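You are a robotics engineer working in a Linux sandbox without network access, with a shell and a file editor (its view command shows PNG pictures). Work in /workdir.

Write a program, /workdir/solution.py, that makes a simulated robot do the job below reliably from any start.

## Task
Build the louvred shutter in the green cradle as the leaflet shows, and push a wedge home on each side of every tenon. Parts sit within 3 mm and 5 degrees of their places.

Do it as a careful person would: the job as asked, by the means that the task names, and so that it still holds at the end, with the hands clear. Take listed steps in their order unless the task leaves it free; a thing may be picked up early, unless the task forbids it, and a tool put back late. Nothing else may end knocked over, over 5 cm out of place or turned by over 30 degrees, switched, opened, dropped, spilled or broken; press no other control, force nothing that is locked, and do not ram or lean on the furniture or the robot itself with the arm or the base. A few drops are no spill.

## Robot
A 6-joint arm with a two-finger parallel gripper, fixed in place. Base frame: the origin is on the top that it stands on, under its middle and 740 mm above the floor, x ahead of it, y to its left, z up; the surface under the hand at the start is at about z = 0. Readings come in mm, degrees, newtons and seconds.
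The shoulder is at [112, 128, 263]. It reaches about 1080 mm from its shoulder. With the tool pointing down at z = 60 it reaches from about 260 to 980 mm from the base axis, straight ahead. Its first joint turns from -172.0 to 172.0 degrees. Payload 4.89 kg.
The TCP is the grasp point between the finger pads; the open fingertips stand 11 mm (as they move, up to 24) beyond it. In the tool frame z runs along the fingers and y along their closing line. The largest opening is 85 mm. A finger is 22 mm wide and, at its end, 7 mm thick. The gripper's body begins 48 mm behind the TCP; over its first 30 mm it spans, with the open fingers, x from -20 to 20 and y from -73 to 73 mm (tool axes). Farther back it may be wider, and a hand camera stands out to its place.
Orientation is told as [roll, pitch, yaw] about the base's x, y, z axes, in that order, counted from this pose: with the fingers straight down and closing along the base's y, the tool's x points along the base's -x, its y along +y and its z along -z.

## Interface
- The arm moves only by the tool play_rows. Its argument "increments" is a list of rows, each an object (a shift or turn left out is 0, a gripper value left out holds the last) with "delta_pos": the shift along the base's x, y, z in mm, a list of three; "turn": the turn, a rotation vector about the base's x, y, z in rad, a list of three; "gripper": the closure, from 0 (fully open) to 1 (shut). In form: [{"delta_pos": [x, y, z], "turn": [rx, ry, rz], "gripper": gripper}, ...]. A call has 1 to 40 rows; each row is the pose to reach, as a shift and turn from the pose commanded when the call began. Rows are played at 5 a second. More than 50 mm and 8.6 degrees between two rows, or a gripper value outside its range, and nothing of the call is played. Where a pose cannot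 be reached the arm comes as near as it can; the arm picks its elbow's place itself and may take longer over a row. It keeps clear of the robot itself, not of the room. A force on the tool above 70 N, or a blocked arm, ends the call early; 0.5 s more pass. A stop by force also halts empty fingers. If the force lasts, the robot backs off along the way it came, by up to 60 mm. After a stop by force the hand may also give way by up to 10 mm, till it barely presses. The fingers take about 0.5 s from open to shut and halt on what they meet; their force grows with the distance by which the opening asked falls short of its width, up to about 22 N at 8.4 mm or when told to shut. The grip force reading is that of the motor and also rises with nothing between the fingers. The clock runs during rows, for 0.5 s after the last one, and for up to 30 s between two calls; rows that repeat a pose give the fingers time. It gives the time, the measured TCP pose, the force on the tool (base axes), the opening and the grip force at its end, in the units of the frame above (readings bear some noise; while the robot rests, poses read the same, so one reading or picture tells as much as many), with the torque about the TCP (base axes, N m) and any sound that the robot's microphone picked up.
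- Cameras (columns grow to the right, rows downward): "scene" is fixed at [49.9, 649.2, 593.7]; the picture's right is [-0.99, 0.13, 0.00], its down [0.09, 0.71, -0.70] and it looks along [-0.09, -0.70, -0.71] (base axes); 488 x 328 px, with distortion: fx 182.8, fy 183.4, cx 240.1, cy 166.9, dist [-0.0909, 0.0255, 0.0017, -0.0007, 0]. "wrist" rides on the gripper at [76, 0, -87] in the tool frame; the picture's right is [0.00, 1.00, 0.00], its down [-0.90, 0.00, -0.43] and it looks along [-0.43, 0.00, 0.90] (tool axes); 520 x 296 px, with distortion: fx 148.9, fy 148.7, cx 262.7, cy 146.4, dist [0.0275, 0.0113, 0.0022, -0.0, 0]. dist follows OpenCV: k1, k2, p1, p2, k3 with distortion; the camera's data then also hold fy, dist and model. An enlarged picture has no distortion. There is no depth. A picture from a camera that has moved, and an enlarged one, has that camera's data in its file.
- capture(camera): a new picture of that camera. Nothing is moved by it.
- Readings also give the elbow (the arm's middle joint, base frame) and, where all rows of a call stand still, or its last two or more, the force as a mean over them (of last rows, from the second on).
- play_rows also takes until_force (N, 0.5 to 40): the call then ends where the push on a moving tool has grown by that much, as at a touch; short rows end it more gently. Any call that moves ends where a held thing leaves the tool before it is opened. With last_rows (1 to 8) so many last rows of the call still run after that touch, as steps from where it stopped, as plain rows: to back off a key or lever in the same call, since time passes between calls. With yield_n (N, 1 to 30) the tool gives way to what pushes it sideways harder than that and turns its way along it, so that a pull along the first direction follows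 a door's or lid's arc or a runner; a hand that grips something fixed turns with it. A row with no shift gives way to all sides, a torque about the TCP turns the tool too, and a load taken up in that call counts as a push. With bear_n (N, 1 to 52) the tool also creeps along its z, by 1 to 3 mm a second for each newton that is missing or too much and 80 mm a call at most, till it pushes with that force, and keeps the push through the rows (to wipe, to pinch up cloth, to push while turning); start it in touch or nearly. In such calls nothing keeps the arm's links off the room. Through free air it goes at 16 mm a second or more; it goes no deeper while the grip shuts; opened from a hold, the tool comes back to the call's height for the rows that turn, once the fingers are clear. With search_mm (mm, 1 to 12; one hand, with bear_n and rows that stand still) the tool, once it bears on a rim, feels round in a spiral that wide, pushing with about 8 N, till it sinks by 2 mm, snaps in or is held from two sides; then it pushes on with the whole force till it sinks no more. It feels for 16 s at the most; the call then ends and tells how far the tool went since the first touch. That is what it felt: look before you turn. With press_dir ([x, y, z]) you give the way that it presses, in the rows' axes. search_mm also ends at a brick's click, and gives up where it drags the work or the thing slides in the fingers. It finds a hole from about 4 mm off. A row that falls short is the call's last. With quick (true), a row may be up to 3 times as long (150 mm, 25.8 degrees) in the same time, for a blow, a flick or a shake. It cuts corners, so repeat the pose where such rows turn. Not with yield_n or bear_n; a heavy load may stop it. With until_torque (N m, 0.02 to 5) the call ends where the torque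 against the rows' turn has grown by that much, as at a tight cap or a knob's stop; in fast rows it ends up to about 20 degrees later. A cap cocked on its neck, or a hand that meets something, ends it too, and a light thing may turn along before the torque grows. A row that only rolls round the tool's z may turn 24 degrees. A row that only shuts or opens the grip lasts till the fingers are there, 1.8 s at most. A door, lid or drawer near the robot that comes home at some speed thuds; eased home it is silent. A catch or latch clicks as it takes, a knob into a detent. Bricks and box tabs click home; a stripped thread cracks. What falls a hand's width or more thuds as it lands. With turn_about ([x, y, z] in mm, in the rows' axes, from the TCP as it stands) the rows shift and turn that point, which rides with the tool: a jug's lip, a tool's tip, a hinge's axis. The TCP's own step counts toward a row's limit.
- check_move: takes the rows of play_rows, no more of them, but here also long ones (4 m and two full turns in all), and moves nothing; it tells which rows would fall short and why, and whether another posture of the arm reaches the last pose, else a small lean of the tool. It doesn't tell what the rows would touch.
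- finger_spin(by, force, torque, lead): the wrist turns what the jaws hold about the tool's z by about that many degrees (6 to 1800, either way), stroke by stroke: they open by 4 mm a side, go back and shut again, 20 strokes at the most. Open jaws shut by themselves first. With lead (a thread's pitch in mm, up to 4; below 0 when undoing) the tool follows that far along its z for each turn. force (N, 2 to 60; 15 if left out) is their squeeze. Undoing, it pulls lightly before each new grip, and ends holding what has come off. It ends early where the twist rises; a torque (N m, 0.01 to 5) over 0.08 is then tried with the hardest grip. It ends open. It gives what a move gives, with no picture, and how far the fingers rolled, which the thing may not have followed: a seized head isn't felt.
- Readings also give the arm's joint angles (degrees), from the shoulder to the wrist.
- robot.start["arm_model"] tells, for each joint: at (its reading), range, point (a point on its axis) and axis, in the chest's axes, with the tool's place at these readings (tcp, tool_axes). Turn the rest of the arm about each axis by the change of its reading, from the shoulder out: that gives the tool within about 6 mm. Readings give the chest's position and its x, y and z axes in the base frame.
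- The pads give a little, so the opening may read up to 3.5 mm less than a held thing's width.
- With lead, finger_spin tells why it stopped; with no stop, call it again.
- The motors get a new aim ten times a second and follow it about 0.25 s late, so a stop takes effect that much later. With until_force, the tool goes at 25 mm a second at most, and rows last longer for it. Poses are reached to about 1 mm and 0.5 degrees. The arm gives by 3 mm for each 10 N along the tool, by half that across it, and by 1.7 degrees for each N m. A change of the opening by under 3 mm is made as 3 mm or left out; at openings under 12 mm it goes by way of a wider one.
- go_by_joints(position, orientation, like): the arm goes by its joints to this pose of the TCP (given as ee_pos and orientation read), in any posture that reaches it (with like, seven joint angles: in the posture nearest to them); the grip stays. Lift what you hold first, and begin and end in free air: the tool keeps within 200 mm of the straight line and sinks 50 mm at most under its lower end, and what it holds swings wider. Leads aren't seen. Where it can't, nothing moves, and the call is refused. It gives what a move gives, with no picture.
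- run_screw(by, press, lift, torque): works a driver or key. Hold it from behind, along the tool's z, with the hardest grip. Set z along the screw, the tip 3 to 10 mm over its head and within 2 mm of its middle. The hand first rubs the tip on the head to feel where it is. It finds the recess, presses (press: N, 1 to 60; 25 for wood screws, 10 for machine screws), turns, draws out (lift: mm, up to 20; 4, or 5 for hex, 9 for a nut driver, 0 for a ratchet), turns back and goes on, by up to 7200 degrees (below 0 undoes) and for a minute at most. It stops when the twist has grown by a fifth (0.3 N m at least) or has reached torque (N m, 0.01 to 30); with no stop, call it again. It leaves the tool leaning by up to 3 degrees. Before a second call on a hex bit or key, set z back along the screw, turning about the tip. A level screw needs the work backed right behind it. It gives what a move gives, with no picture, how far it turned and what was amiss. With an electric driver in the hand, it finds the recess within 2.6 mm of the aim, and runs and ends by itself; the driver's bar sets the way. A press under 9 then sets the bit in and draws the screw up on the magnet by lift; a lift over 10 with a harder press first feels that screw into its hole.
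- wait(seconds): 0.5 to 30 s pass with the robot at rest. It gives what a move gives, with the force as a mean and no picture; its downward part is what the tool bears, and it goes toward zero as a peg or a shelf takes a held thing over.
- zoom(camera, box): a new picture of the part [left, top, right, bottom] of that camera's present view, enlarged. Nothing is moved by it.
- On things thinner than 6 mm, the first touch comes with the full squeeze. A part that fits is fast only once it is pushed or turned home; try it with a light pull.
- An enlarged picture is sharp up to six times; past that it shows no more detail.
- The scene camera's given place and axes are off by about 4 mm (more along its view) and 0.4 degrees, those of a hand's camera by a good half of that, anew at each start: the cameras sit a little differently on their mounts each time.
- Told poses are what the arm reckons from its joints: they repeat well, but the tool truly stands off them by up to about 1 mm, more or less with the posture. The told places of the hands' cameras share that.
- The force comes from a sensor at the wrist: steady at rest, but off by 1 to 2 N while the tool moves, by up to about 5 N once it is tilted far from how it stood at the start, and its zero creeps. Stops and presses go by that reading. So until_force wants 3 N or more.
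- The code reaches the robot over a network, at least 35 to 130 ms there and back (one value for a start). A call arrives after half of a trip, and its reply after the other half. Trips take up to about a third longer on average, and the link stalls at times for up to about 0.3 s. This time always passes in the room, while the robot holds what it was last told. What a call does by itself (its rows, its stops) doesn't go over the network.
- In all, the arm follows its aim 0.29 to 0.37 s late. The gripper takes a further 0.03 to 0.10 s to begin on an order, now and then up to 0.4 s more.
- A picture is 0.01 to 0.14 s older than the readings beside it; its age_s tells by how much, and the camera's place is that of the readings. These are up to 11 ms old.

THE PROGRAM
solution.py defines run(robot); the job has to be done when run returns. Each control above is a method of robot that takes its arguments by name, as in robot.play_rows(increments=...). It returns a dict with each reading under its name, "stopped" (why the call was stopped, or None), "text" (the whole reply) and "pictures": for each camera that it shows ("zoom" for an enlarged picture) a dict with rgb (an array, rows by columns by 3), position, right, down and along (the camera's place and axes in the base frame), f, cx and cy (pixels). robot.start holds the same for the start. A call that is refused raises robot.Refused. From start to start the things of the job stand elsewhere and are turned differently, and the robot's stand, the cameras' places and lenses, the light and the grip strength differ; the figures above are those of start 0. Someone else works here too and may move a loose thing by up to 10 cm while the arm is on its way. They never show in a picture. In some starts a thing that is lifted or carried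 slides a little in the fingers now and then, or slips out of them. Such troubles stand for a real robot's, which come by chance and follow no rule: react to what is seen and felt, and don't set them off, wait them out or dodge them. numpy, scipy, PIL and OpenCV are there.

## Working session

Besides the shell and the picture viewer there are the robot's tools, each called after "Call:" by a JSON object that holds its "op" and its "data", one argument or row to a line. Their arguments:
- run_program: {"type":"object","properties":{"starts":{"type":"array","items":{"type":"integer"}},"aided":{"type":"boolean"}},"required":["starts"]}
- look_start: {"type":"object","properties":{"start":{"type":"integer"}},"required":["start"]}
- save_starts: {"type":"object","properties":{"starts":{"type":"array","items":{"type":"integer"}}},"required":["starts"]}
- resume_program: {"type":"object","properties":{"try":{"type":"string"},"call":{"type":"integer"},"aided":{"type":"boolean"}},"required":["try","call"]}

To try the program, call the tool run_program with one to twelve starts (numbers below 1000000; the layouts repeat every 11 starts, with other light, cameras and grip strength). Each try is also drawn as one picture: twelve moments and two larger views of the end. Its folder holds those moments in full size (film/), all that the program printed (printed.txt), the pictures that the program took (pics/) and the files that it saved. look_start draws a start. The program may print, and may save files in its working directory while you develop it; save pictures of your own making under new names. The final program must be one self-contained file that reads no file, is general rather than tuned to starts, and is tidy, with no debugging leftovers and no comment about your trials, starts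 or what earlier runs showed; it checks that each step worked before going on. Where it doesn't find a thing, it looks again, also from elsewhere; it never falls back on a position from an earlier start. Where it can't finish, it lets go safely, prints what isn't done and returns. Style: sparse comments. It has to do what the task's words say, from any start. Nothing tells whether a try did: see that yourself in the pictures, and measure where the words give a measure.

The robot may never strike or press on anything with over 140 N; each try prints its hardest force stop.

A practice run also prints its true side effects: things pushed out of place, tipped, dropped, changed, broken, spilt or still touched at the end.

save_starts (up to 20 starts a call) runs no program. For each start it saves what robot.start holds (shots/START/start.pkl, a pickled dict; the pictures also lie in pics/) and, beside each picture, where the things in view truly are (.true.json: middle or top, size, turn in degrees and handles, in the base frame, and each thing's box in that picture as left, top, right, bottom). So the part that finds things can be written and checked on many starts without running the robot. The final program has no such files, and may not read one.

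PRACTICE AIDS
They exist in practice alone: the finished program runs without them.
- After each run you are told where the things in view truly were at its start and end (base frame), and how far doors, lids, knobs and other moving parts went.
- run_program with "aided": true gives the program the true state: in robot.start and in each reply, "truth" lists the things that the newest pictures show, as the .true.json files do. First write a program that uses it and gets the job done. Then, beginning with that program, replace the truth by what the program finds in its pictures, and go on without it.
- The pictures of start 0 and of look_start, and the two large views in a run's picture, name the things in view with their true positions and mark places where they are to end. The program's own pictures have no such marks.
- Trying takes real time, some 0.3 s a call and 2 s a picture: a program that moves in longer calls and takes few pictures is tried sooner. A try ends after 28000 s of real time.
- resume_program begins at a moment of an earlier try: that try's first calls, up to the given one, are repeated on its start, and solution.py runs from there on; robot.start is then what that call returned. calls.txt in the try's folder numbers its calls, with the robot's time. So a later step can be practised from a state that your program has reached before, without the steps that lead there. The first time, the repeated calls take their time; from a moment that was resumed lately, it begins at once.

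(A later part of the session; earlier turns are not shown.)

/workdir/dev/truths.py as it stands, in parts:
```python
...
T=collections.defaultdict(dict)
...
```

```bash
cd /workdir && cat dev/a_geom.py dev/b_arm.py dev/z_log.py dev/dbg.py
```

```text
"""Builds the louvred shutter: lower stile, slats, rails, upper stile, wedges."""
import itertools

import cv2
import numpy as np
from scipy import ndimage
from scipy.spatial.transform import Rotation

# ---------------------------------------------------------------- geometry

X, Y, Z = np.eye(3)
DOWN = np.diag([-1.0, 1.0, -1.0])
CORNERS = np.array(list(itertools.product((-1.0, 1.0), repeat=3)))


def vec(*values):
    return np.array(values, float)


def norm(v):
    return float(np.linalg.norm(v))


def unit(v):
    return np.asarray(v, float) / max(norm(v), 1e-12)


def cross(a, b):
    return vec(a[1] * b[2] - a[2] * b[1], a[2] * b[0] - a[0] * b[2], a[0] * b[1] - a[1] * b[0])


def exp_rot(w):
    return cv2.Rodrigues(np.array(w, float))[0]


def log_rot(R):
    return Rotation.from_matrix(R).as_rotvec()


def rot(axis, degrees):
    return exp_rot(unit(axis) * np.radians(degrees))


def angle(a, b):
    return float(np.degrees(np.arccos(np.clip(unit(a) @ unit(b), -1, 1))))


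def heading(v):
    return float(np.degrees(np.arctan2(v[1], v[0])))


def pose(p=(0, 0, 0), R=None):
    T = np.eye(4)
    T[:3, 3] = p
    if R is not None:
        T[:3, :3] = R
    return T


def level(x, y, z, yaw=0.0):
    return pose((x, y, z), rot(Z, yaw))


def inv(T):
    return pose(-T[:3, :3].T @ T[:3, 3], T[:3, :3].T)


def apply(T, points):
    return np.asarray(points, float) @ T[:3, :3].T + T[:3, 3]


def shifted(T, d):
    return pose(T[:3, 3] + d, T[:3, :3])


def turned(T, R, about):
    return pose(about + R @ (T[:3, 3] - about), R @ T[:3, :3])


def apart(A, B):
    """Distance (mm) and angle (degrees) between two poses."""
    cosine = (np.trace(A[:3, :3].T @ B[:3, :3]) - 1) / 2
    return norm(A[:3, 3] - B[:3, 3]), float(np.degrees(np.arccos(np.clip(cosine, -1, 1))))


def between(A, B, step=45.0, turn=8.0):
    """Evenly spaced poses after A, up to B."""
    d, w = B[:3, 3] - A[:3, 3], log_rot(B[:3, :3] @ A[:3, :3].T)
    n = max(1, int(np.ceil(max(norm(d) / step, np.degrees(norm(w)) / turn))))
    return [pose(A[:3, 3] + d * k / n, exp_rot(w * k / n) @ A[:3, :3]) for k in range(1, n + 1)]


class Boxes:
    """A set of oriented boxes: centres, axes (as columns) and half sizes."""

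    def __init__(self, centres=(), axes=(), halves=()):
        self.c = np.array(centres, float).reshape(-1, 3)
        self.a = np.array(axes, float).reshape(-1, 3, 3)
        self.h = np.array(halves, float).reshape(-1, 3)

    @staticmethod
    def spans(*spans):
        s = np.array(spans, float).reshape(-1, 3, 2)
        return Boxes(s.mean(2), [np.eye(3)] * len(s), np.abs(s[..., 1] - s[..., 0]) / 2)

    @staticmethod
    def join(sets):
        sets = list(sets) + [Boxes()]
        return Boxes(*(np.concatenate([getattr(s, k) for s in sets]) for k in "cah"))

    def __add__(self, other):
        return Boxes.join([self, other])

    def at(self, T):
        return Boxes(apply(T, self.c), T[:3, :3] @ self.a, self.h)

    def __getitem__(self, which):
        return Boxes(self.c[which], self.a[which], self.h[which])

    def grown(self, by):
        return Boxes(self.c, self.a, self.h + by)

    def corners(self):
        return self.c[:, None] + np.einsum("nij,nkj->nki", self.a, CORNERS * self.h[:, None])

    def gap(self, other, far=40.0):
        """A lower bound on the distance between the sets (separating axes), at most far."""
        if not len(self.c) or not len(other.c):
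            return far
        reach = [np.einsum("nij,nj->ni", np.abs(s.a), s.h) for s in (self, other)]
        d = other.c[None] - self.c[:, None]
        i, j = np.nonzero((np.abs(d) - reach[0][:, None] - reach[1][None]).max(2) < far)
        if not len(i):
            return far
        a, b = self.a[i].transpose(0, 2, 1), other.a[j].transpose(0, 2, 1)
        mixed = np.cross(a[:, :, None], b[:, None]).reshape(-1, 9, 3)
        length = np.linalg.norm(mixed, axis=2, keepdims=True)
        mixed = np.where(length > 1e-3, mixed / np.maximum(length, 1e-3), a[:, :1])
        axes = np.concatenate([a, b, mixed], 1)
        room = (np.abs(axes @ d[i, j][..., None]) - np.abs(axes @ self.a[i]) @ self.h[i][..., None]
                - np.abs(axes @ other.a[j]) @ other.h[j][..., None])
        return min(far, float(room.max(1).min()))

    def hide(self, eye, points, slack=0.6):
        """Which of the points lie behind a box, seen from the eye."""
        if not len(self.c) or not len(points):
            return np.zeros(len(points), bool)
        rays = points - eye
        length = np.linalg.norm(rays, axis=1)
        d = (rays / length[:, None]) @ self.a
        d = np.where(np.abs(d) < 1e-9, 1e-9, d)
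        o = np.einsum("nij,ni->nj", self.a, eye - self.c)[:, None]
        one, two = (-self.h[:, None] - o) / d, (self.h[:, None] - o) / d
        near, far = np.minimum(one, two).max(2), np.maximum(one, two).min(2)
        return ((near < far) & (near > 0) & (near < length - slack)).any(0)


# ---------------------------------------------------------------- the robot's shape

SHOULDER = vec(60, 0, 263)
UPPER_ARM, FOREARM, SIDE, WRIST, HAND = 425.0, 392.0, 134.0, 100.0, 242.1
JOINT_LOW = vec(-165, -90, 9, -62, 14, -172)
JOINT_HIGH = vec(165, 108, 157, 268, 166, 172)
FULL_OPENING = 85.0
LENS = pose((76, 0, -87), np.array([[0, 1, 0], [-0.90261, 0, -0.43046], [-0.43046, 0, 0.90261]]).T)
STAND = Boxes.spans((-145, 145, -215, 145, 78, 102), (-125, 125, -125, 125, 0, 78))
TRUNK = Boxes.spans((0, 120, -60, 60, 100, 330), (-140, -90, -215, -165, 100, 1200))
# How far the upper arm may lean back, by the first joint's angle, before the elbow meets the mast.
MAST_FIRST = (5, 20, 30, 40, 55, 70, 80, 90, 100, 110, 130, 165)
MAST_LEAN = (-90, -26, -20, -16.5, -15, -13, -10, -7, -3, 0, 4, 8)


def joints_for(T):
    """Joint angles (degrees) for a tool pose, elbow up; None where it is out of range."""
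    t = T[:3, 2]
    w = T[:3, 3] - HAND * t - SHOULDER
    rho = np.hypot(w[0], w[1])
    if rho <= SIDE + 1:
        return None
    q1 = np.arctan2(w[1], w[0]) - np.arcsin(SIDE / rho)
    out, left = vec(np.cos(q1), np.sin(q1), 0), vec(-np.sin(q1), np.cos(q1), 0)
    a = unit(cross(t, left))
    w = w - WRIST * a
    r, z = w @ out, w[2]
    bend = (r * r + z * z - UPPER_ARM ** 2 - FOREARM ** 2) / (2 * UPPER_ARM * FOREARM)
    if abs(bend) > 1:
        return None
    q3 = np.arccos(bend)
    q2 = np.arctan2(r, z) - np.arctan2(FOREARM * np.sin(q3), UPPER_ARM + FOREARM * bend)
    q4 = (q2 + q3 - np.arctan2(-a[2], a @ out) + 1.33) % (2 * np.pi) - 1.33
    q6 = np.arctan2(-cross(t, a) @ T[:3, 0], -a @ T[:3, 0])
    q = np.degrees([q1, q2, q3, q4, np.arccos(np.clip(t @ left, -1, 1)), q6])
    return q if (q >= JOINT_LOW).all() and (q <= JOINT_HIGH).all() else None


def arm_frames(q):
    """The tool's pose and the arm's links (as boxes) at these joint angles."""
    q1, q2, q3, q4, q5, q6 = np.radians(q)
    out, left = vec(np.cos(q1), np.sin(q1), 0), vec(-np.sin(q1), np.cos(q1), 0)
    upper, fore = (out * np.sin(b) + Z * np.cos(b) for b in (q2, q2 + q3))
    a = out * np.cos(q2 + q3 - q4) - Z * np.sin(q2 + q3 - q4)
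    t = cross(left, a) * np.sin(q5) + left * np.cos(q5)
    x = -a * np.cos(q6) - cross(t, a) * np.sin(q6)
    elbow = SHOULDER + UPPER_ARM * upper
    wrist = elbow + FOREARM * fore
    neck = wrist + SIDE * left + WRIST * a
    links = [(SHOULDER + 138 * left + upper * 212, upper, left, (275, 58, 58)),
             (elbow + 7 * left + fore * 196, fore, left, (240, 48, 48)),
             (wrist + 40 * left, left, a, (92, 42, 42)),
             (neck - 55 * a, a, left, (100, 42, 42)),
             (neck + 25 * t, t, a, (80, 42, 42))]
    boxes = Boxes([k[0] for k in links], [np.array([k[1], k[2], cross(k[1], k[2])]).T for k in links],
                  [k[3] for k in links])
    return pose(neck + HAND * t, np.array([x, cross(t, x), t]).T), boxes


def tip_reach(width):
    """How far the fingertips stand beyond the TCP."""
    return np.sqrt(57.5 ** 2 - (width / 2 - 5.7) ** 2) - 33.0


def finger_boxes(width):
    tip, h = tip_reach(width), width / 2
    steps = [(11, 7.5, 0, 38), (8, 15.5, 6, 14), (8, 19, 14, 24), (11, 25, 24, 38), (20, 31, 38, 58)]
    return Boxes.spans(*[(-x, x, s * h, s * (h + y), tip - a, tip - b) for s in (-1, 1) for x, y, a, b in steps])


def palm_boxes(width):
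    wide = 62 + 11 * width / FULL_OPENING
    return Boxes.spans((-20, 20, -wide, wide, -95, tip_reach(width) - 58), (-39, 39, -44, 44, -145, -72),
                       (35, 104, -24, 24, -132, -78), (-62, -35, -20, 20, -128, -72))


def hand_boxes(width):
    return finger_boxes(width) + palm_boxes(width)


def self_clear(q, links, hand):
    """Whether the arm and hand keep off the robot itself."""
    if q[1] < np.interp(q[0], MAST_FIRST, MAST_LEAN):
        return False
    return ((hand + links[2:]).gap(links[:1] + TRUNK, 25) >= 22 and hand.gap(links[1:2], 25) >= 15
            and hand.gap(STAND, 25) >= 8)


# ---------------------------------------------------------------- pictures and motion


class Trouble(Exception):
    """A step did not work; it may be tried again."""


class Picture:
    """An undistorted picture. Its camera rides on the mount, so it gains from later calibration."""

    def __init__(self, data, arm=None):
        self.f, self.centre = data["f"], vec(data["cx"], data["cy"])
        self.rgb = np.ascontiguousarray(data["rgb"])
        self.size = vec(self.rgb.shape[1], self.rgb.shape[0])
        if "dist" in data:
            seen = np.array([[self.f, 0, data["cx"]], [0, data["fy"], data["cy"]], [0, 0, 1]])
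            ideal = np.array([[self.f, 0, data["cx"]], [0, self.f, data["cy"]], [0, 0, 1]])
            self.rgb = cv2.undistort(self.rgb, seen, np.array(data["dist"], float), None, ideal)
        u, _, v = np.linalg.svd(np.array([data["right"], data["down"], data["along"]]).T)
        self.told = pose(data["position"], u @ v)
        self.arm = arm
        self.tool = self.told @ inv(LENS) if arm else None
        self.hand = hand_boxes(arm.width).at(self.tool) if arm else Boxes()
        self.cache = {}

    @property
    def camera(self):
        return self.told @ self.arm.mount if self.arm else self.told

    @property
    def eye(self):
        return self.camera[:3, 3]

    def project(self, points):
        """Pixels and depths of points."""
        local = apply(inv(self.camera), points)
        depth = np.maximum(local[..., 2], 1.0)
        return self.centre + self.f * local[..., :2] / depth[..., None], local[..., 2]

    def rays(self, pixels):
        flat = (np.asarray(pixels, float) - self.centre) / self.f
        return np.concatenate([flat, np.ones_like(flat[..., :1])], -1) @ self.camera[:3, :3].T

    def on_plane(self, pixels, z):
        rays = self.rays(pixels)
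        return self.eye + rays * ((z - self.eye[2]) / np.minimum(rays[..., 2:], -1e-3))

    def holds(self, points, border=2):
        pixels, depth = self.project(points)
        return (depth > 20) & (pixels >= border).all(-1) & (pixels <= self.size - 1 - border).all(-1)


class Arm:
    """The robot's controls in terms of poses, with the last readings."""

    def __init__(self, robot):
        self.robot = robot
        self.read(robot.start)
        self.aim = self.T.copy()
        self.opening = FULL_OPENING
        self.mount = np.eye(4)
        self.lens = robot.start["pictures"]["wrist"]

    def read(self, reply):
        roll, pitch, yaw = reply["orientation"]
        self.T = pose(reply["ee_pos"], rot(Z, yaw) @ rot(Y, pitch) @ rot(X, roll) @ DOWN)
        self.q = np.array(reply["joint angles"], float)[[0, 1, 3, 4, 5, 6]]
        self.force = np.array(reply["contact_force"], float)
        self.torque = np.array(reply["ft_torque"], float)
        self.width = max(0.0, float(reply["gripper_width"]))
        self.squeeze = float(reply["grip_force"])
        self.stopped = reply["stopped"]
        self.short = "out of reach" in reply["text"]

    def rows(self, path):
        closure = float(np.clip(1 - self.opening / FULL_OPENING, 0, 1))
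        return [{"delta_pos": (T[:3, 3] - self.aim[:3, 3]).tolist(),
                 "turn": log_rot(T[:3, :3] @ self.aim[:3, :3].T).tolist(), "gripper": closure} for T in path]

    def play(self, path, opening=None, **options):
        """Plays poses as rows; False if the move ended early."""
        if opening is not None:
            self.opening = opening
        dense = []
        for T in path:
            dense += between(dense[-1] if dense else self.aim, T, 49.0, 8.5)
        while dense:
            count = min(len(dense), 40)
            count = next((k for k in range(1, count) if apart(self.aim, dense[k])[1] > 170), count)
            chunk, dense = dense[:count], dense[count:]
            self.read(self.robot.play_rows(increments=self.rows(chunk), **options))
            if self.stopped or self.short:
                self.aim = self.T.copy()
                return False
            self.aim = chunk[-1]
        return True

    def wait(self, seconds=0.5):
        self.read(self.robot.wait(seconds=seconds))

    def whole_picture(self):
        return Picture(self.robot.capture(camera="wrist")["pictures"]["wrist"], self)

    def picture(self, points, border=1.1):
        """An enlarged wrist picture that holds the points."""
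        lens = self.lens
        height, width = lens["rgb"].shape[:2]
        local = apply(inv(self.T @ LENS @ self.mount), np.reshape(points, (-1, 3)))
        flat = np.clip(local[:, :2] / np.maximum(local[:, 2:], 20), -2, 2)
        r2 = (flat ** 2).sum(1, keepdims=True)
        pixels = vec(lens["cx"], lens["cy"]) + lens["f"] * flat * (1 + lens["dist"][0] * r2 + lens["dist"][1] * r2 ** 2)
        size = vec(width, height)
        half = size / 2 * np.clip((border * np.ptp(pixels, axis=0) / size).max(), 1 / 6, 0.9)
        middle = np.clip((pixels.min(0) + pixels.max(0)) / 2, half, size - half)
        box = [int(round(v)) for v in (*(middle - half), *(middle + half))]
        return Picture(self.robot.zoom(camera="wrist", box=box)["pictures"]["zoom"], self)



# ---- dev only
import pickle as _pickle, time as _time
class _Logged:
    def __init__(s,robot):
        s._r=robot; s.start=robot.start; s.Refused=robot.Refused; s._log=[('start',{},robot.start)]; s._n=0
    def __getattr__(s,name):
        def call(**kw):
            try: r=getattr(s._r,name)(**kw)
            except s.Refused as e:
                s._log.append((name,kw,str(e))); raise
            c=dict(r); c['pictures']={k:{a:b for a,b in v.items() if a!='rgb'} for k,v in r.get('pictures',{}).items()}
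            s._log.append((name,kw,c)); return r
        return call
_run=run
def run(robot):
    global LOG
    LOG=r=_Logged(robot)
    try: _run(r)
    finally: _pickle.dump(r._log,open('log.pkl','wb'))
import pickle,glob,sys,os,json
import numpy as np, cv2
from PIL import Image
def proj(pic,P):
    M=np.array([pic['right'],pic['down'],pic['along']]); d=(np.asarray(P,float)-pic['position'])@M.T
    x,y=d[...,0]/d[...,2],d[...,1]/d[...,2]
    if 'dist' in pic:
        k1,k2,p1,p2,k3=pic['dist']; r2=x*x+y*y; k=1+k1*r2+k2*r2*r2
        x,y=x*k+2*p1*x*y+p2*(r2+2*x*x),y*k+p1*(r2+2*y*y)+2*p2*x*y
    return np.stack([pic['cx']+pic['f']*x,pic['cy']+pic.get('fy',pic['f'])*y],-1)
def back(pic,uv,z):
    uv=np.array(uv,float).reshape(-1,1,2)
    K=np.array([[pic['f'],0,pic['cx']],[0,pic.get('fy',pic['f']),pic['cy']],[0,0,1]])
    n=cv2.undistortPoints(uv,K,np.array(pic.get('dist',np.zeros(5)),float)).reshape(-1,2)
    d=n[:,:1]*pic['right']+n[:,1:]*pic['down']+pic['along']
    return pic['position']+d*((z-pic['position'][2])/d[:,2:])
def big(pic,s=2): return cv2.resize(np.ascontiguousarray(pic['rgb']),None,fx=s,fy=s,interpolation=cv2.INTER_CUBIC)
def drawboxes(im,pic,B,s=2,col=(0,255,0)):
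    for c in B.corners():
        if ((c-pic['position'])@pic['along']).min()<10: continue
        uv=(proj(pic,c)+.5)*s-.5
        if np.abs(uv).max()>1e4: continue
        for i in range(8):
            for b in (1,2,4):
                if not i&b: cv2.line(im,tuple(np.round(uv[i]*8).astype(int)),tuple(np.round(uv[i|b]*8).astype(int)),col,1,cv2.LINE_AA,3)
def tile(ims,cols,out):
    H=max(i.shape[0] for i in ims);W=max(i.shape[1] for i in ims); rows=(len(ims)+cols-1)//cols
    o=np.zeros((H*rows,W*cols,3),np.uint8)
    for k,i in enumerate(ims):
        if i.ndim==2: i=np.dstack([i]*3)
        o[k//cols*H:k//cols*H+i.shape[0],k%cols*W:k%cols*W+i.shape[1]]=i
    Image.fromarray(o).save(out)
def start(s): return pickle.load(open(f'/workdir/shots/{s}/start.pkl','rb'))
```

View /workdir/start0/pics/000_scene.png

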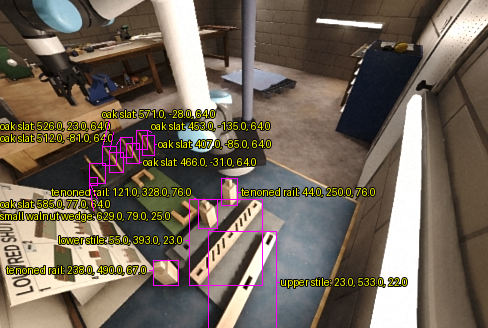

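```bash
cd /workdir && cat dev/truths.py && cat shots/0/pics/*scene*.true.json | head -50; cd dev; python3 -c "
from truths import T
for l in range(11):
    print('L',l)
    for k,v in (T[l].items() if isinstance(T[l],dict) else enumerate(T[l])): print('  ',k,v)
" | cut -c1-170 | head -70
```

```text
import json,glob,os,collections
T=collections.defaultdict(dict)
for d in glob.glob('/workdir/shots/*'):
    s=int(os.path.basename(d))
    for c in('scene','wrist'):
        for x in json.load(open(f'{d}/pics/000_{c}.true.json'))['things']:
            x.pop('box',None)
            T[s%11][(x['name'],tuple(x['centre']))]=x
if __name__=='__main__':
    for s in range(11):
        print('==',s)
        for k,x in sorted(T[s].items()):
            if 'slat' in x['name'] and 'board' not in x['name']: continue
            if 'stile' in x['name'] and 'board' not in x['name']: continue
            if 'rail' in x['name']: continue
            print('  ',x['name'][-18:],[int(v) for v in x['centre']],x['size'] if 'wedge' not in x['name'] else '',x['yaw'],x['tilt'] or '')
{"time_s": 0.0, "things": [{"name": "lower stile", "centre": [55.0, 393.0, 23.0], "size": [320.0, 34.0, 30.0], "yaw": 45.0, "tilt": 0, "foot_top_z": [8.0, 38.0], "box": [189, 199, 262, 285]}, {"name": "upper stile", "centre": [23.0, 533.0, 22.0], "size": [320.0, 34.0, 30.0], "yaw": 52.0, "tilt": 11, "foot_top_z": [0.0, 43.0], "box": [208, 231, 276, 339]}, {"name": "tenoned rail", "centre": [44.0, 250.0, 76.0], "size": [36.0, 34.0, 133.0], "yaw": -45.0, "tilt": 0, "foot_top_z": [9.0, 142.0], "box": [221, 178, 237, 205]}, {"name": "tenoned rail", "centre": [121.0, 328.0, 76.0], "size": [36.0, 34.0, 133.0], "yaw": -45.0, "tilt": 0, "foot_top_z": [9.0, 142.0], "box": [198, 199, 217, 228]}, {"name": "tenoned rail", "centre":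 [238.0, 490.0, 67.0], "size": [36.0, 34.0, 133.0], "yaw": -174.0, "tilt": 0, "foot_top_z": [0.0, 133.0], "box": [153, 260, 178, 285]}, {"name": "oak slat", "centre": [407.0, -85.0, 64.0], "size": [32.0, 7.0, 111.0], "yaw": -48.0, "tilt": 0, "foot_top_z": [8.0, 119.0], "box": [142, 135, 154, 155]}, {"name": "oak slat", "centre": [453.0, -135.0, 64.0], "size": [32.0, 7.0, 111.0], "yaw": -48.0, "tilt": 0, "foot_top_z": [8.0, 119.0], "box": [136, 130, 147, 149]}, {"name": "oak slat", "centre": [466.0, -31.0, 64.0], "size": [32.0, 7.0, 111.0], "yaw": -48.0, "tilt": 0, "foot_top_z": [8.0, 119.0], "box": [126, 143, 139, 163]}, {"name": "oak slat", "centre": [512.0, -81.0, 64.0], "size": [32.0, 7.0, 111.0], "yaw": -48.0, "tilt": 0, "foot_top_z": [8.0, 119.0], "box": [120, 137, 132, 157]}, {"name": "oak slat", "centre": [526.0, 23.0, 64.0], "size": [32.0, 7.0, 111.0], "yaw": -48.0, "tilt": 0, "foot_top_z": [8.0, 119.0], "box": [109, 152, 123, 172]}, {"name": "oak slat", "centre": [571.0, -28.0, 64.0], "size": [32.0, 7.0, 111.0], "yaw": -48.0, "tilt": 0, "foot_top_z": [8.0, 119.0], "box": [102, 146, 116, 165]}, {"name": "oak slat", "centre": [585.0, 77.0, 64.0], "size": [32.0, 7.0, 111.0], "yaw": -48.0, "tilt": 0, "foot_top_z": [8.0, 119.0], "box": [89, 163, 105, 183]}, {"name": "oak slat", "centre": [631.0, 26.0, 64.0], "size": [32.0, 7.0, 111.0], "yaw": -48.0, "tilt": 0, "foot_top_z": [8.0, 119.0]}, {"name": "small walnut wedge", "centre": [345.0, -240.0, 17.0], "size": [9.0, 12.0, 34.0], "yaw": -24.0, "tilt": 0, "foot_top_z": [0.0, 34.0]}, {"name": "small walnut wedge", "centre": [538.0, -217.0, 25.0], "size": [9.0, 12.0, 34.0], "yaw": -63.0, "tilt": 0, "foot_top_z": [8.0, 42.0]}, {"name": "small walnut wedge", "centre": [629.0, 79.0, 25.0], "size": [9.0, 12.0, 34.0], "yaw": 155.0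, "tilt": 0, "foot_top_z": [8.0, 42.0], "box": [89, 177, 97, 185]}]}L 0
   ('lower stile', (55.0, 393.0, 23.0)) {'name': 'lower stile', 'centre': [55.0, 393.0, 23.0], 'size': [320.0, 34.0, 30.0], 'yaw': 45.0, 'tilt': 0, 'foot_top_z': [8.0, 38
   ('upper stile', (23.0, 533.0, 22.0)) {'name': 'upper stile', 'centre': [23.0, 533.0, 22.0], 'size': [320.0, 34.0, 30.0], 'yaw': 52.0, 'tilt': 11, 'foot_top_z': [0.0, 4
   ('tenoned rail', (44.0, 250.0, 76.0)) {'name': 'tenoned rail', 'centre': [44.0, 250.0, 76.0], 'size': [36.0, 34.0, 133.0], 'yaw': -45.0, 'tilt': 0, 'foot_top_z': [9.0,
   ('tenoned rail', (121.0, 328.0, 76.0)) {'name': 'tenoned rail', 'centre': [121.0, 328.0, 76.0], 'size': [36.0, 34.0, 133.0], 'yaw': -45.0, 'tilt': 0, 'foot_top_z': [9.
   ('tenoned rail', (238.0, 490.0, 67.0)) {'name': 'tenoned rail', 'centre': [238.0, 490.0, 67.0], 'size': [36.0, 34.0, 133.0], 'yaw': -174.0, 'tilt': 0, 'foot_top_z': [0
   ('oak slat', (407.0, -85.0, 64.0)) {'name': 'oak slat', 'centre': [407.0, -85.0, 64.0], 'size': [32.0, 7.0, 111.0], 'yaw': -48.0, 'tilt': 0, 'foot_top_z': [8.0, 119.0]
   ('oak slat', (453.0, -135.0, 64.0)) {'name': 'oak slat', 'centre': [453.0, -135.0, 64.0], 'size': [32.0, 7.0, 111.0], 'yaw': -48.0, 'tilt': 0, 'foot_top_z': [8.0, 119.
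   ('oak slat', (466.0, -31.0, 64.0)) {'name': 'oak slat', 'centre': [466.0, -31.0, 64.0], 'size': [32.0, 7.0, 111.0], 'yaw': -48.0, 'tilt': 0, 'foot_top_z': [8.0, 119.0]
   ('oak slat', (512.0, -81.0, 64.0)) {'name': 'oak slat', 'centre': [512.0, -81.0, 64.0], 'size': [32.0, 7.0, 111.0], 'yaw': -48.0, 'tilt': 0, 'foot_top_z': [8.0, 119.0]
   ('oak slat', (526.0, 23.0, 64.0)) {'name': 'oak slat', 'centre': [526.0, 23.0, 64.0], 'size': [32.0, 7.0, 111.0], 'yaw': -48.0, 'tilt': 0, 'foot_top_z': [8.0, 119.0]}
   ('oak slat', (571.0, -28.0, 64.0)) {'name': 'oak slat', 'centre': [571.0, -28.0, 64.0], 'size': [32.0, 7.0, 111.0], 'yaw': -48.0, 'tilt': 0, 'foot_top_z': [8.0, 119.0]
   ('oak slat', (585.0, 77.0, 64.0)) {'name': 'oak slat', 'centre': [585.0, 77.0, 64.0], 'size': [32.0, 7.0, 111.0], 'yaw': -48.0, 'tilt': 0, 'foot_top_z': [8.0, 119.0]}
   ('oak slat', (631.0, 26.0, 64.0)) {'name': 'oak slat', 'centre': [631.0, 26.0, 64.0], 'size': [32.0, 7.0, 111.0], 'yaw': -48.0, 'tilt': 0, 'foot_top_z': [8.0, 119.0]}
   ('small walnut wedge', (345.0, -240.0, 17.0)) {'name': 'small walnut wedge', 'centre': [345.0, -240.0, 17.0], 'size': [9.0, 12.0, 34.0], 'yaw': -24.0, 'tilt': 0, 'foot
   ('small walnut wedge', (538.0, -217.0, 25.0)) {'name': 'small walnut wedge', 'centre': [538.0, -217.0, 25.0], 'size': [9.0, 12.0, 34.0], 'yaw': -63.0, 'tilt': 0, 'foot
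   ('small walnut wedge', (567.0, -170.0, 25.0)) {'name': 'small walnut wedge', 'centre': [567.0, -170.0, 25.0], 'size': [9.0, 12.0, 34.0], 'yaw': -176.0, 'tilt': 0, 'foo
   ('louvred shutter leaflet', (509.0, 382.0, 133.0)) {'name': 'louvred shutter leaflet', 'centre': [509.0, 382.0, 133.0], 'size': [420.0, 193.0, 265.0], 'yaw': -45.0, 't
   ('small walnut wedge', (629.0, 79.0, 25.0)) {'name': 'small walnut wedge', 'centre': [629.0, 79.0, 25.0], 'size': [9.0, 12.0, 34.0], 'yaw': 155.0, 'tilt': 0, 'foot_top
   ('tenoned rail', (121.0, 329.0, 76.0)) {'name': 'tenoned rail', 'centre': [121.0, 329.0, 76.0], 'size': [36.0, 34.0, 133.0], 'yaw': -45.0, 'tilt': 0, 'foot_top_z': [9.
   ('oak slat', (571.0, -27.0, 64.0)) {'name': 'oak slat', 'centre': [571.0, -27.0, 64.0], 'size': [32.0, 7.0, 111.0], 'yaw': -48.0, 'tilt': 0, 'foot_top_z': [8.0, 119.0]
L 1
   ('lower stile', (843.0, 360.0, 23.0)) {'name': 'lower stile', 'centre': [843.0, 360.0, 23.0], 'size': [320.0, 34.0, 30.0], 'yaw': -50.0, 'tilt': 0, 'foot_top_z': [8.0,
   ('upper stile', (900.0, 407.0, 23.0)) {'name': 'upper stile', 'centre': [900.0, 407.0, 23.0], 'size': [320.0, 34.0, 30.0], 'yaw': -50.0, 'tilt': 0, 'foot_top_z': [8.0,
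   ('tenoned rail', (702.0, 384.0, 76.0)) {'name': 'tenoned rail', 'centre': [702.0, 384.0, 76.0], 'size': [36.0, 34.0, 133.0], 'yaw': -140.0, 'tilt': 0, 'foot_top_z': [9
   ('tenoned rail', (773.0, 300.0, 76.0)) {'name': 'tenoned rail', 'centre': [773.0, 300.0, 76.0], 'size': [36.0, 34.0, 133.0], 'yaw': -140.0, 'tilt': 0, 'foot_top_z': [9
   ('tenoned rail', (984.0, 208.0, 18.0)) {'name': 'tenoned rail', 'centre': [984.0, 208.0, 18.0], 'size': [36.0, 34.0, 133.0], 'yaw': -90.0, 'tilt': 90, 'foot_top_z': [0
   ('oak slat', (336.0, 25.0, 64.0)) {'name': 'oak slat', 'centre': [336.0, 25.0, 64.0], 'size': [32.0, 7.0, 111.0], 'yaw': -135.0, 'tilt': 0, 'foot_top_z': [8.0, 119.0]}
   ('oak slat', (288.0, -23.0, 64.0)) {'name': 'oak slat', 'centre': [288.0, -23.0, 64.0], 'size': [32.0, 7.0, 111.0], 'yaw': -135.0, 'tilt': 0, 'foot_top_z': [8.0, 119.0
   ('oak slat', (392.0, -32.0, 64.0)) {'name': 'oak slat', 'centre': [392.0, -32.0, 64.0], 'size': [32.0, 7.0, 111.0], 'yaw': -135.0, 'tilt': 0, 'foot_top_z': [8.0, 119.0
   ('oak slat', (344.0, -80.0, 64.0)) {'name': 'oak slat', 'centre': [344.0, -80.0, 64.0], 'size': [32.0, 7.0, 111.0], 'yaw': -135.0, 'tilt': 0, 'foot_top_z': [8.0, 119.0
   ('oak slat', (449.0, -88.0, 64.0)) {'name': 'oak slat', 'centre': [449.0, -88.0, 64.0], 'size': [32.0, 7.0, 111.0], 'yaw': -135.0, 'tilt': 0, 'foot_top_z': [8.0, 119.0
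   ('oak slat', (401.0, -136.0, 64.0)) {'name': 'oak slat', 'centre': [401.0, -136.0, 64.0], 'size': [32.0, 7.0, 111.0], 'yaw': -135.0, 'tilt': 0, 'foot_top_z': [8.0, 119
   ('oak slat', (506.0, -145.0, 64.0)) {'name': 'oak slat', 'centre': [506.0, -145.0, 64.0], 'size': [32.0, 7.0, 111.0], 'yaw': -135.0, 'tilt': 0, 'foot_top_z': [8.0, 119
   ('oak slat', (457.0, -193.0, 64.0)) {'name': 'oak slat', 'centre': [457.0, -193.0, 64.0], 'size': [32.0, 7.0, 111.0], 'yaw': -135.0, 'tilt': 0, 'foot_top_z': [8.0, 119
   ('small walnut wedge', (241.0, -182.0, 3.0)) {'name': 'small walnut wedge', 'centre': [241.0, -182.0, 3.0], 'size': [9.0, 12.0, 34.0], 'yaw': -126.0, 'tilt': 86, 'foot
   ('small walnut wedge', (188.0, 134.0, 17.0)) {'name': 'small walnut wedge', 'centre': [188.0, 134.0, 17.0], 'size': [9.0, 12.0, 34.0], 'yaw': 91.0, 'tilt': 0, 'foot_to
   ('small walnut wedge', (334.0, -240.0, 25.0)) {'name': 'small walnut wedge', 'centre': [334.0, -240.0, 25.0], 'size': [9.0, 12.0, 34.0], 'yaw': -145.0, 'tilt': 0, 'foo
   ('small walnut wedge', (407.0, -319.0, 17.0)) {'name': 'small walnut wedge', 'centre': [407.0, -319.0, 17.0], 'size': [9.0, 12.0, 34.0], 'yaw': -78.0, 'tilt': 0, 'foot
L 2
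   ('lower stile', (63.0, 428.0, 23.0)) {'name': 'lower stile', 'centre': [63.0, 428.0, 23.0], 'size': [320.0, 34.0, 30.0], 'yaw': 47.0, 'tilt': 0, 'foot_top_z': [8.0, 38
   ('upper stile', (25.0, 571.0, 22.0)) {'name': 'upper stile', 'centre': [25.0, 571.0, 22.0], 'size': [320.0, 34.0, 30.0], 'yaw': 24.0, 'tilt': 5, 'foot_top_z': [0.0, 44
   ('tenoned rail', (56.0, 285.0, 76.0)) {'name': 'tenoned rail', 'centre': [56.0, 285.0, 76.0], 'size': [36.0, 34.0, 133.0], 'yaw': -43.0, 'tilt': 0, 'foot_top_z': [9.0,
   ('tenoned rail', (130.0, 366.0, 76.0)) {'name': 'tenoned rail', 'centre': [130.0, 366.0, 76.0], 'size': [36.0, 34.0, 133.0], 'yaw': -43.0, 'tilt': 0, 'foot_top_z': [9.
   ('tenoned rail', (205.0, 446.0, 76.0)) {'name': 'tenoned rail', 'centre': [205.0, 446.0, 76.0], 'size': [36.0, 34.0, 133.0], 'yaw': -43.0, 'tilt': 0, 'foot_top_z': [9.
   ('oak slat', (400.0, -88.0, 64.0)) {'name': 'oak slat', 'centre': [400.0, -88.0, 64.0], 'size': [32.0, 7.0, 111.0], 'yaw': -45.0, 'tilt': 0, 'foot_top_z': [8.0, 119.0]
   ('oak slat', (448.0, -136.0, 64.0)) {'name': 'oak slat', 'centre': [448.0, -136.0, 64.0], 'size': [32.0, 7.0, 111.0], 'yaw': -45.0, 'tilt': 0, 'foot_top_z': [8.0, 119.
   ('oak slat', (456.0, -32.0, 64.0)) {'name': 'oak slat', 'centre': [456.0, -32.0, 64.0], 'size': [32.0, 7.0, 111.0], 'yaw': -45.0, 'tilt': 0, 'foot_top_z': [8.0, 119.0]
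   ('oak slat', (504.0, -80.0, 64.0)) {'name': 'oak slat', 'centre': [504.0, -80.0, 64.0], 'size': [32.0, 7.0, 111.0], 'yaw': -45.0, 'tilt': 0, 'foot_top_z': [8.0, 119.0]
   ('oak slat', (513.0, 25.0, 64.0)) {'name': 'oak slat', 'centre': [513.0, 25.0, 64.0], 'size': [32.0, 7.0, 111.0], 'yaw': -45.0, 'tilt': 0, 'foot_top_z': [8.0, 119.0]}
   ('oak slat', (561.0, -23.0, 64.0)) {'name': 'oak slat', 'centre': [561.0, -23.0, 64.0], 'size': [32.0, 7.0, 111.0], 'yaw': -45.0, 'tilt': 0, 'foot_top_z': [8.0, 119.0]
   ('oak slat', (569.0, 81.0, 64.0)) {'name': 'oak slat', 'centre': [569.0, 81.0, 64.0], 'size': [32.0, 7.0, 111.0], 'yaw': -45.0, 'tilt': 0, 'foot_top_z': [8.0, 119.0]}
   ('oak slat', (617.0, 33.0, 64.0)) {'name': 'oak slat', 'centre': [617.0, 33.0, 64.0], 'size': [32.0, 7.0, 111.0], 'yaw': -45.0, 'tilt': 0, 'foot_top_z': [8.0, 119.0]}
   ('small walnut wedge', (511.0, -250.0, 25.0)) {'name': 'small walnut wedge', 'centre': [511.0, -250.0, 25.0], 'size': [9.0, 12.0, 34.0], 'yaw': -99.0, 'tilt': 0, 'foot
   ('small walnut wedge', (261.0, -208.0, 17.0)) {'name': 'small walnut wedge', 'centre': [261.0, -208.0, 17.0], 'size': [9.0, 12.0, 34.0], 'yaw': 86.0, 'tilt': 0, 'foot_
   ('small walnut wedge', (572.0, -175.0, 25.0)) {'name': 'small walnut wedge', 'centre': [572.0, -175.0, 25.0], 'size': [9.0, 12.0, 34.0], 'yaw': -63.0, 'tilt': 0, 'foot
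   ('small walnut wedge', (631.0, 98.0, 8.0)) {'name': 'small walnut wedge', 'centre': [631.0, 98.0, 8.0], 'size': [9.0, 12.0, 34.0], 'yaw': -142.0, 'tilt': 101, 'foot_to
L 3
   ('lower stile', (69.0, 393.0, 23.0)) {'name': 'lower stile', 'centre': [69.0, 393.0, 23.0], 'size': [320.0, 34.0, 30.0], 'yaw': 36.0, 'tilt': 0, 'foot_top_z': [8.0, 38
   ('upper stile', (26.0, 453.0, 23.0)) {'name': 'upper stile', 'centre': [26.0, 453.0, 23.0], 'size': [320.0, 34.0, 30.0], 'yaw': 36.0, 'tilt': 0, 'foot_top_z': [8.0, 38
   ('tenoned rail', (35.0, 254.0, 76.0)) {'name': 'tenoned rail', 'centre': [35.0, 254.0, 76.0], 'size': [36.0, 34.0, 133.0], 'yaw': -54.0, 'tilt': 0, 'foot_top_z': [9.0,
   ('tenoned rail', (124.0, 319.0, 76.0)) {'name': 'tenoned rail', 'centre': [124.0, 319.0, 76.0], 'size': [36.0, 34.0, 133.0], 'yaw': -54.0, 'tilt': 0, 'foot_top_z': [9.
   ('tenoned rail', (337.0, 461.0, 19.0)) {'name': 'tenoned rail', 'centre': [337.0, 461.0, 19.0], 'size': [36.0, 34.0, 133.0], 'yaw': 121.0, 'tilt': 89, 'foot_top_z': [0
   ('oak slat', (435.0, -124.0, 64.0)) {'name': 'oak slat', 'centre': [435.0, -124.0, 64.0], 'size': [32.0, 7.0, 111.0], 'yaw': -45.0, 'tilt': 0, 'foot_top_z': [8.0, 119.
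   ('oak slat', (483.0, -172.0, 64.0)) {'name': 'oak slat', 'centre': [483.0, -172.0, 64.0], 'size': [32.0, 7.0, 111.0], 'yaw': -45.0, 'tilt': 0, 'foot_top_z': [8.0, 119.
   ('oak slat', (491.0, -67.0, 64.0)) {'name': 'oak slat', 'centre': [491.0, -67.0, 64.0], 'size': [32.0, 7.0, 111.0], 'yaw': -45.0, 'tilt': 0, 'foot_top_z': [8.0, 119.0]
   ('oak slat', (540.0, -115.0, 64.0)) {'name': 'oak slat', 'centre': [540.0, -115.0, 64.0], 'size': [32.0, 7.0, 111.0], 'yaw': -45.0, 'tilt': 0, 'foot_top_z': [8.0, 119.
   ('oak slat', (548.0, -11.0, 64.0)) {'name': 'oak slat', 'centre': [548.0, -11.0, 64.0], 'size': [32.0, 7.0, 111.0], 'yaw': -45.0, 'tilt': 0, 'foot_top_z': [8.0, 119.0]
   ('oak slat', (596.0, -59.0, 64.0)) {'name': 'oak slat', 'centre': [596.0, -59.0, 64.0], 'size': [32.0, 7.0, 111.0], 'yaw': -45.0, 'tilt': 0, 'foot_top_z': [8.0, 119.0]
   ('oak slat', (605.0, 46.0, 64.0)) {'name': 'oak slat', 'centre': [605.0, 46.0, 64.0], 'size': [32.0, 7.0, 111.0], 'yaw': -45.0, 'tilt': 0, 'foot_top_z': [8.0, 119.0]}
```

```bash
cd /workdir && ls runs/012_start7/pics runs/012_start10/pics runs/004_start3/pics runs/009_start7/pics runs/003_start7/pics shots/0 shots/0/pics; cat mont.py; cat dev/t5.py; cat dev/e4.py
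```

```text
runs/003_start7/pics:
000_scene.json
000_scene.png
000_wrist.json
000_wrist.png
001_zoom.json
001_zoom.png
002_zoom.json
002_zoom.png
003_zoom.json
003_zoom.png
004_zoom.json
004_zoom.png
005_zoom.json
005_zoom.png
006_zoom.json
006_zoom.png
007_zoom.json
007_zoom.png
008_zoom.json
008_zoom.png

runs/004_start3/pics:
000_scene.json
000_scene.png
000_wrist.json
000_wrist.png
004_zoom.json
004_zoom.png
005_zoom.json
005_zoom.png
007_zoom.json
007_zoom.png
008_zoom.json
008_zoom.png
010_zoom.json
010_zoom.png
011_zoom.json
011_zoom.png
014_zoom.json
014_zoom.png
016_zoom.json
016_zoom.png
020_zoom.json
020_zoom.png
022_zoom.json
022_zoom.png
026_zoom.json
026_zoom.png

runs/009_start7/pics:
000_scene.json
000_scene.png
000_wrist.json
000_wrist.png
041_zoom.json
041_zoom.png
044_zoom.json
044_zoom.png
046_zoom.json
046_zoom.png
048_zoom.json
048_zoom.png
051_zoom.json
051_zoom.png
076_zoom.json
076_zoom.png
078_zoom.json
078_zoom.png
082_zoom.json
082_zoom.png

runs/012_start10/pics:
000_scene.json
000_scene.png
000_wrist.json
000_wrist.png
003_wrist.json
003_wrist.png
004_zoom.json
004_zoom.png
007_zoom.json
007_zoom.png
010_zoom.json
010_zoom.png

runs/012_start7/pics:
000_scene.json
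000_scene.png
000_wrist.json
000_wrist.png
004_wrist.json
004_wrist.png
005_zoom.json
005_zoom.png
007_zoom.json
007_zoom.png
011_zoom.json
011_zoom.png

shots/0:
pics
start.pkl

shots/0/pics:
000_scene.json
000_scene.png
000_scene.true.json
000_wrist.json
000_wrist.png
000_wrist.true.json
import sys
from PIL import Image, ImageDraw
import os
def mont(files,out,cols=2,scale=1.0):
    ims=[Image.open(f).convert('RGB') for f in files]
    if scale!=1: ims=[i.resize((int(i.width*scale),int(i.height*scale)),Image.LANCZOS) for i in ims]
    W=max(i.width for i in ims);H=max(i.height for i in ims)
    rows=(len(ims)+cols-1)//cols
    o=Image.new('RGB',(W*cols,H*rows))
    for k,i in enumerate(ims):
        ImageDraw.Draw(i).text((2,2),os.path.basename(files[k])[:24],fill=(255,255,0))
        o.paste(i,((k%cols)*W,(k//cols)*H))
    o.save(out)
if __name__=='__main__':
    mont(sys.argv[4:],sys.argv[1],int(sys.argv[2]),float(sys.argv[3]))
from a_geom import *
from dbg import *
from truths import T as TT
ims=[]
for lay in range(11):
    h=135 if lay in (0,2,3,5,8,9) else 45
    u=rot(Z,h)@X; n=rot(Z,h-90)@X
    S=np.mean([x['centre'] for x in TT[lay].values() if x['name']=='oak slat'],0); L=[x['centre'] for x in TT[lay].values() if x['name']=='lower stile'][0]
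    C=(S+L)/2*[1,1,0]; print(lay,'mid u,n',(C@u).round(),(C@n).round(),'S',(S@u).round(),(S@n).round(),'L',(L@u).round(),(L@n).round())
    u0=round(C@u,-1); n0=round(C@n,-1)
    gu,gn=np.meshgrid(np.arange(-900,900,3.5),np.arange(500,-600,-3.5))
    P=(u0-gu)[...,None]*u+(n0+gn)[...,None]*n
    st=[]
    for s in range(lay,74,11):
        pic=start(s)['pictures']['scene']; uv=proj(pic,P).astype(np.float32)
        im=cv2.remap(pic['rgb'],uv[...,0],uv[...,1],cv2.INTER_LINEAR).astype(float)
        d=(P-pic['position']); ok=(d@pic['along']>0.45*np.linalg.norm(d,axis=2))&(im.sum(2)>0)
        im[~ok]=np.nan; st.append(im)
    import warnings; warnings.simplefilter('ignore')
    m=np.nan_to_num(np.nanmedian(st,0)).astype(np.uint8)
    for k in range(-800,900,200): m[::3,int((k+900)/3.5)]=(255,255,0)
    for k in range(-400,500,200): m[int((500-k)/3.5),::3]=(255,255,0)
    cv2.putText(m,f'{lay}: u0 {u0} n0 {n0}',(5,15),0,.5,(255,0,0),2)
    ims.append(m)
tile(ims,3,'../pics/m.png')
def jgo(a,T,opening=None):
    q=joints_for(T); q0=a.q; n=int(np.abs(q-q0).max()/5)+1
    ok=a.play([arm_frames(q0+(q-q0)*k/n)[0] for k in range(1,n+1)],opening)
    if not ok: print('short',a.stopped)
def view(a,P,dist,yaws,pitches=(12,0,25,-10)):
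    best=None
    for yaw in yaws:
      for k,pitch in enumerate(pitches):
        for roll in (0,-12,12):
          R=rot(Z,yaw)@rot(Y,pitch)@rot(X,roll)@DOWN
          d=R@LENS[:3,:3]@unit([0,-.25,1]); T=pose(P-dist*d-R@LENS[:3,3],R); q=joints_for(T)
          if q is None or not self_clear(q,arm_frames(q)[1],hand_boxes(85).at(T)): continue
          c=angle(d,-Z)+abs(q[5]-a.q[5])/30
          if best is None or c<best[0]: best=(c,T)
    if best is None: print('no view',P); return False
    jgo(a,best[1]); return True
def run(robot):
    a=Arm(robot); t=robot.start['truth']
    S=np.mean([x['centre'] for x in t if x['name']=='oak slat'],0); L=np.array([x['centre'] for x in t if x['name']=='lower stile'][0])
    u=unit((L-S)*[1,1,0]); v=cross(Z,u); C=(S+L)/2*[1,1,0]; h=heading(u)
    a.play([shifted(a.T,Z*(400-a.T[2,3]))])
    if view(a,C,600,[h+90,h-90]):
        a.whole_picture(); a.picture([C+u*520,C-u*520],1)
    S=S*[1,1,0]-u*40
    if view(a,S,480,[h,h+180]):
        a.picture([S+v*330,S-v*330],1)
    L=L*[1,1,0]
    if view(a,L,480,[h,h+180],(12,0,25,-10,-20,40)):
        a.picture([L+v*330,L-v*330],1)
```

```bash
cd /workdir && python3 mont.py pics/m.png 2 1.6 runs/012_start7/pics/004_wrist.png runs/012_start7/pics/005_zoom.png runs/012_start7/pics/007_zoom.png runs/012_start7/pics/011_zoom.png runs/012_start10/pics/007_zoom.png runs/012_start10/pics/010_zoom.png; python3 mont.py pics/m2.png 3 1.1 runs/004_start3/pics/0*zoom.png runs/009_start7/pics/0*zoom.png
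```

```text
(no output)
```

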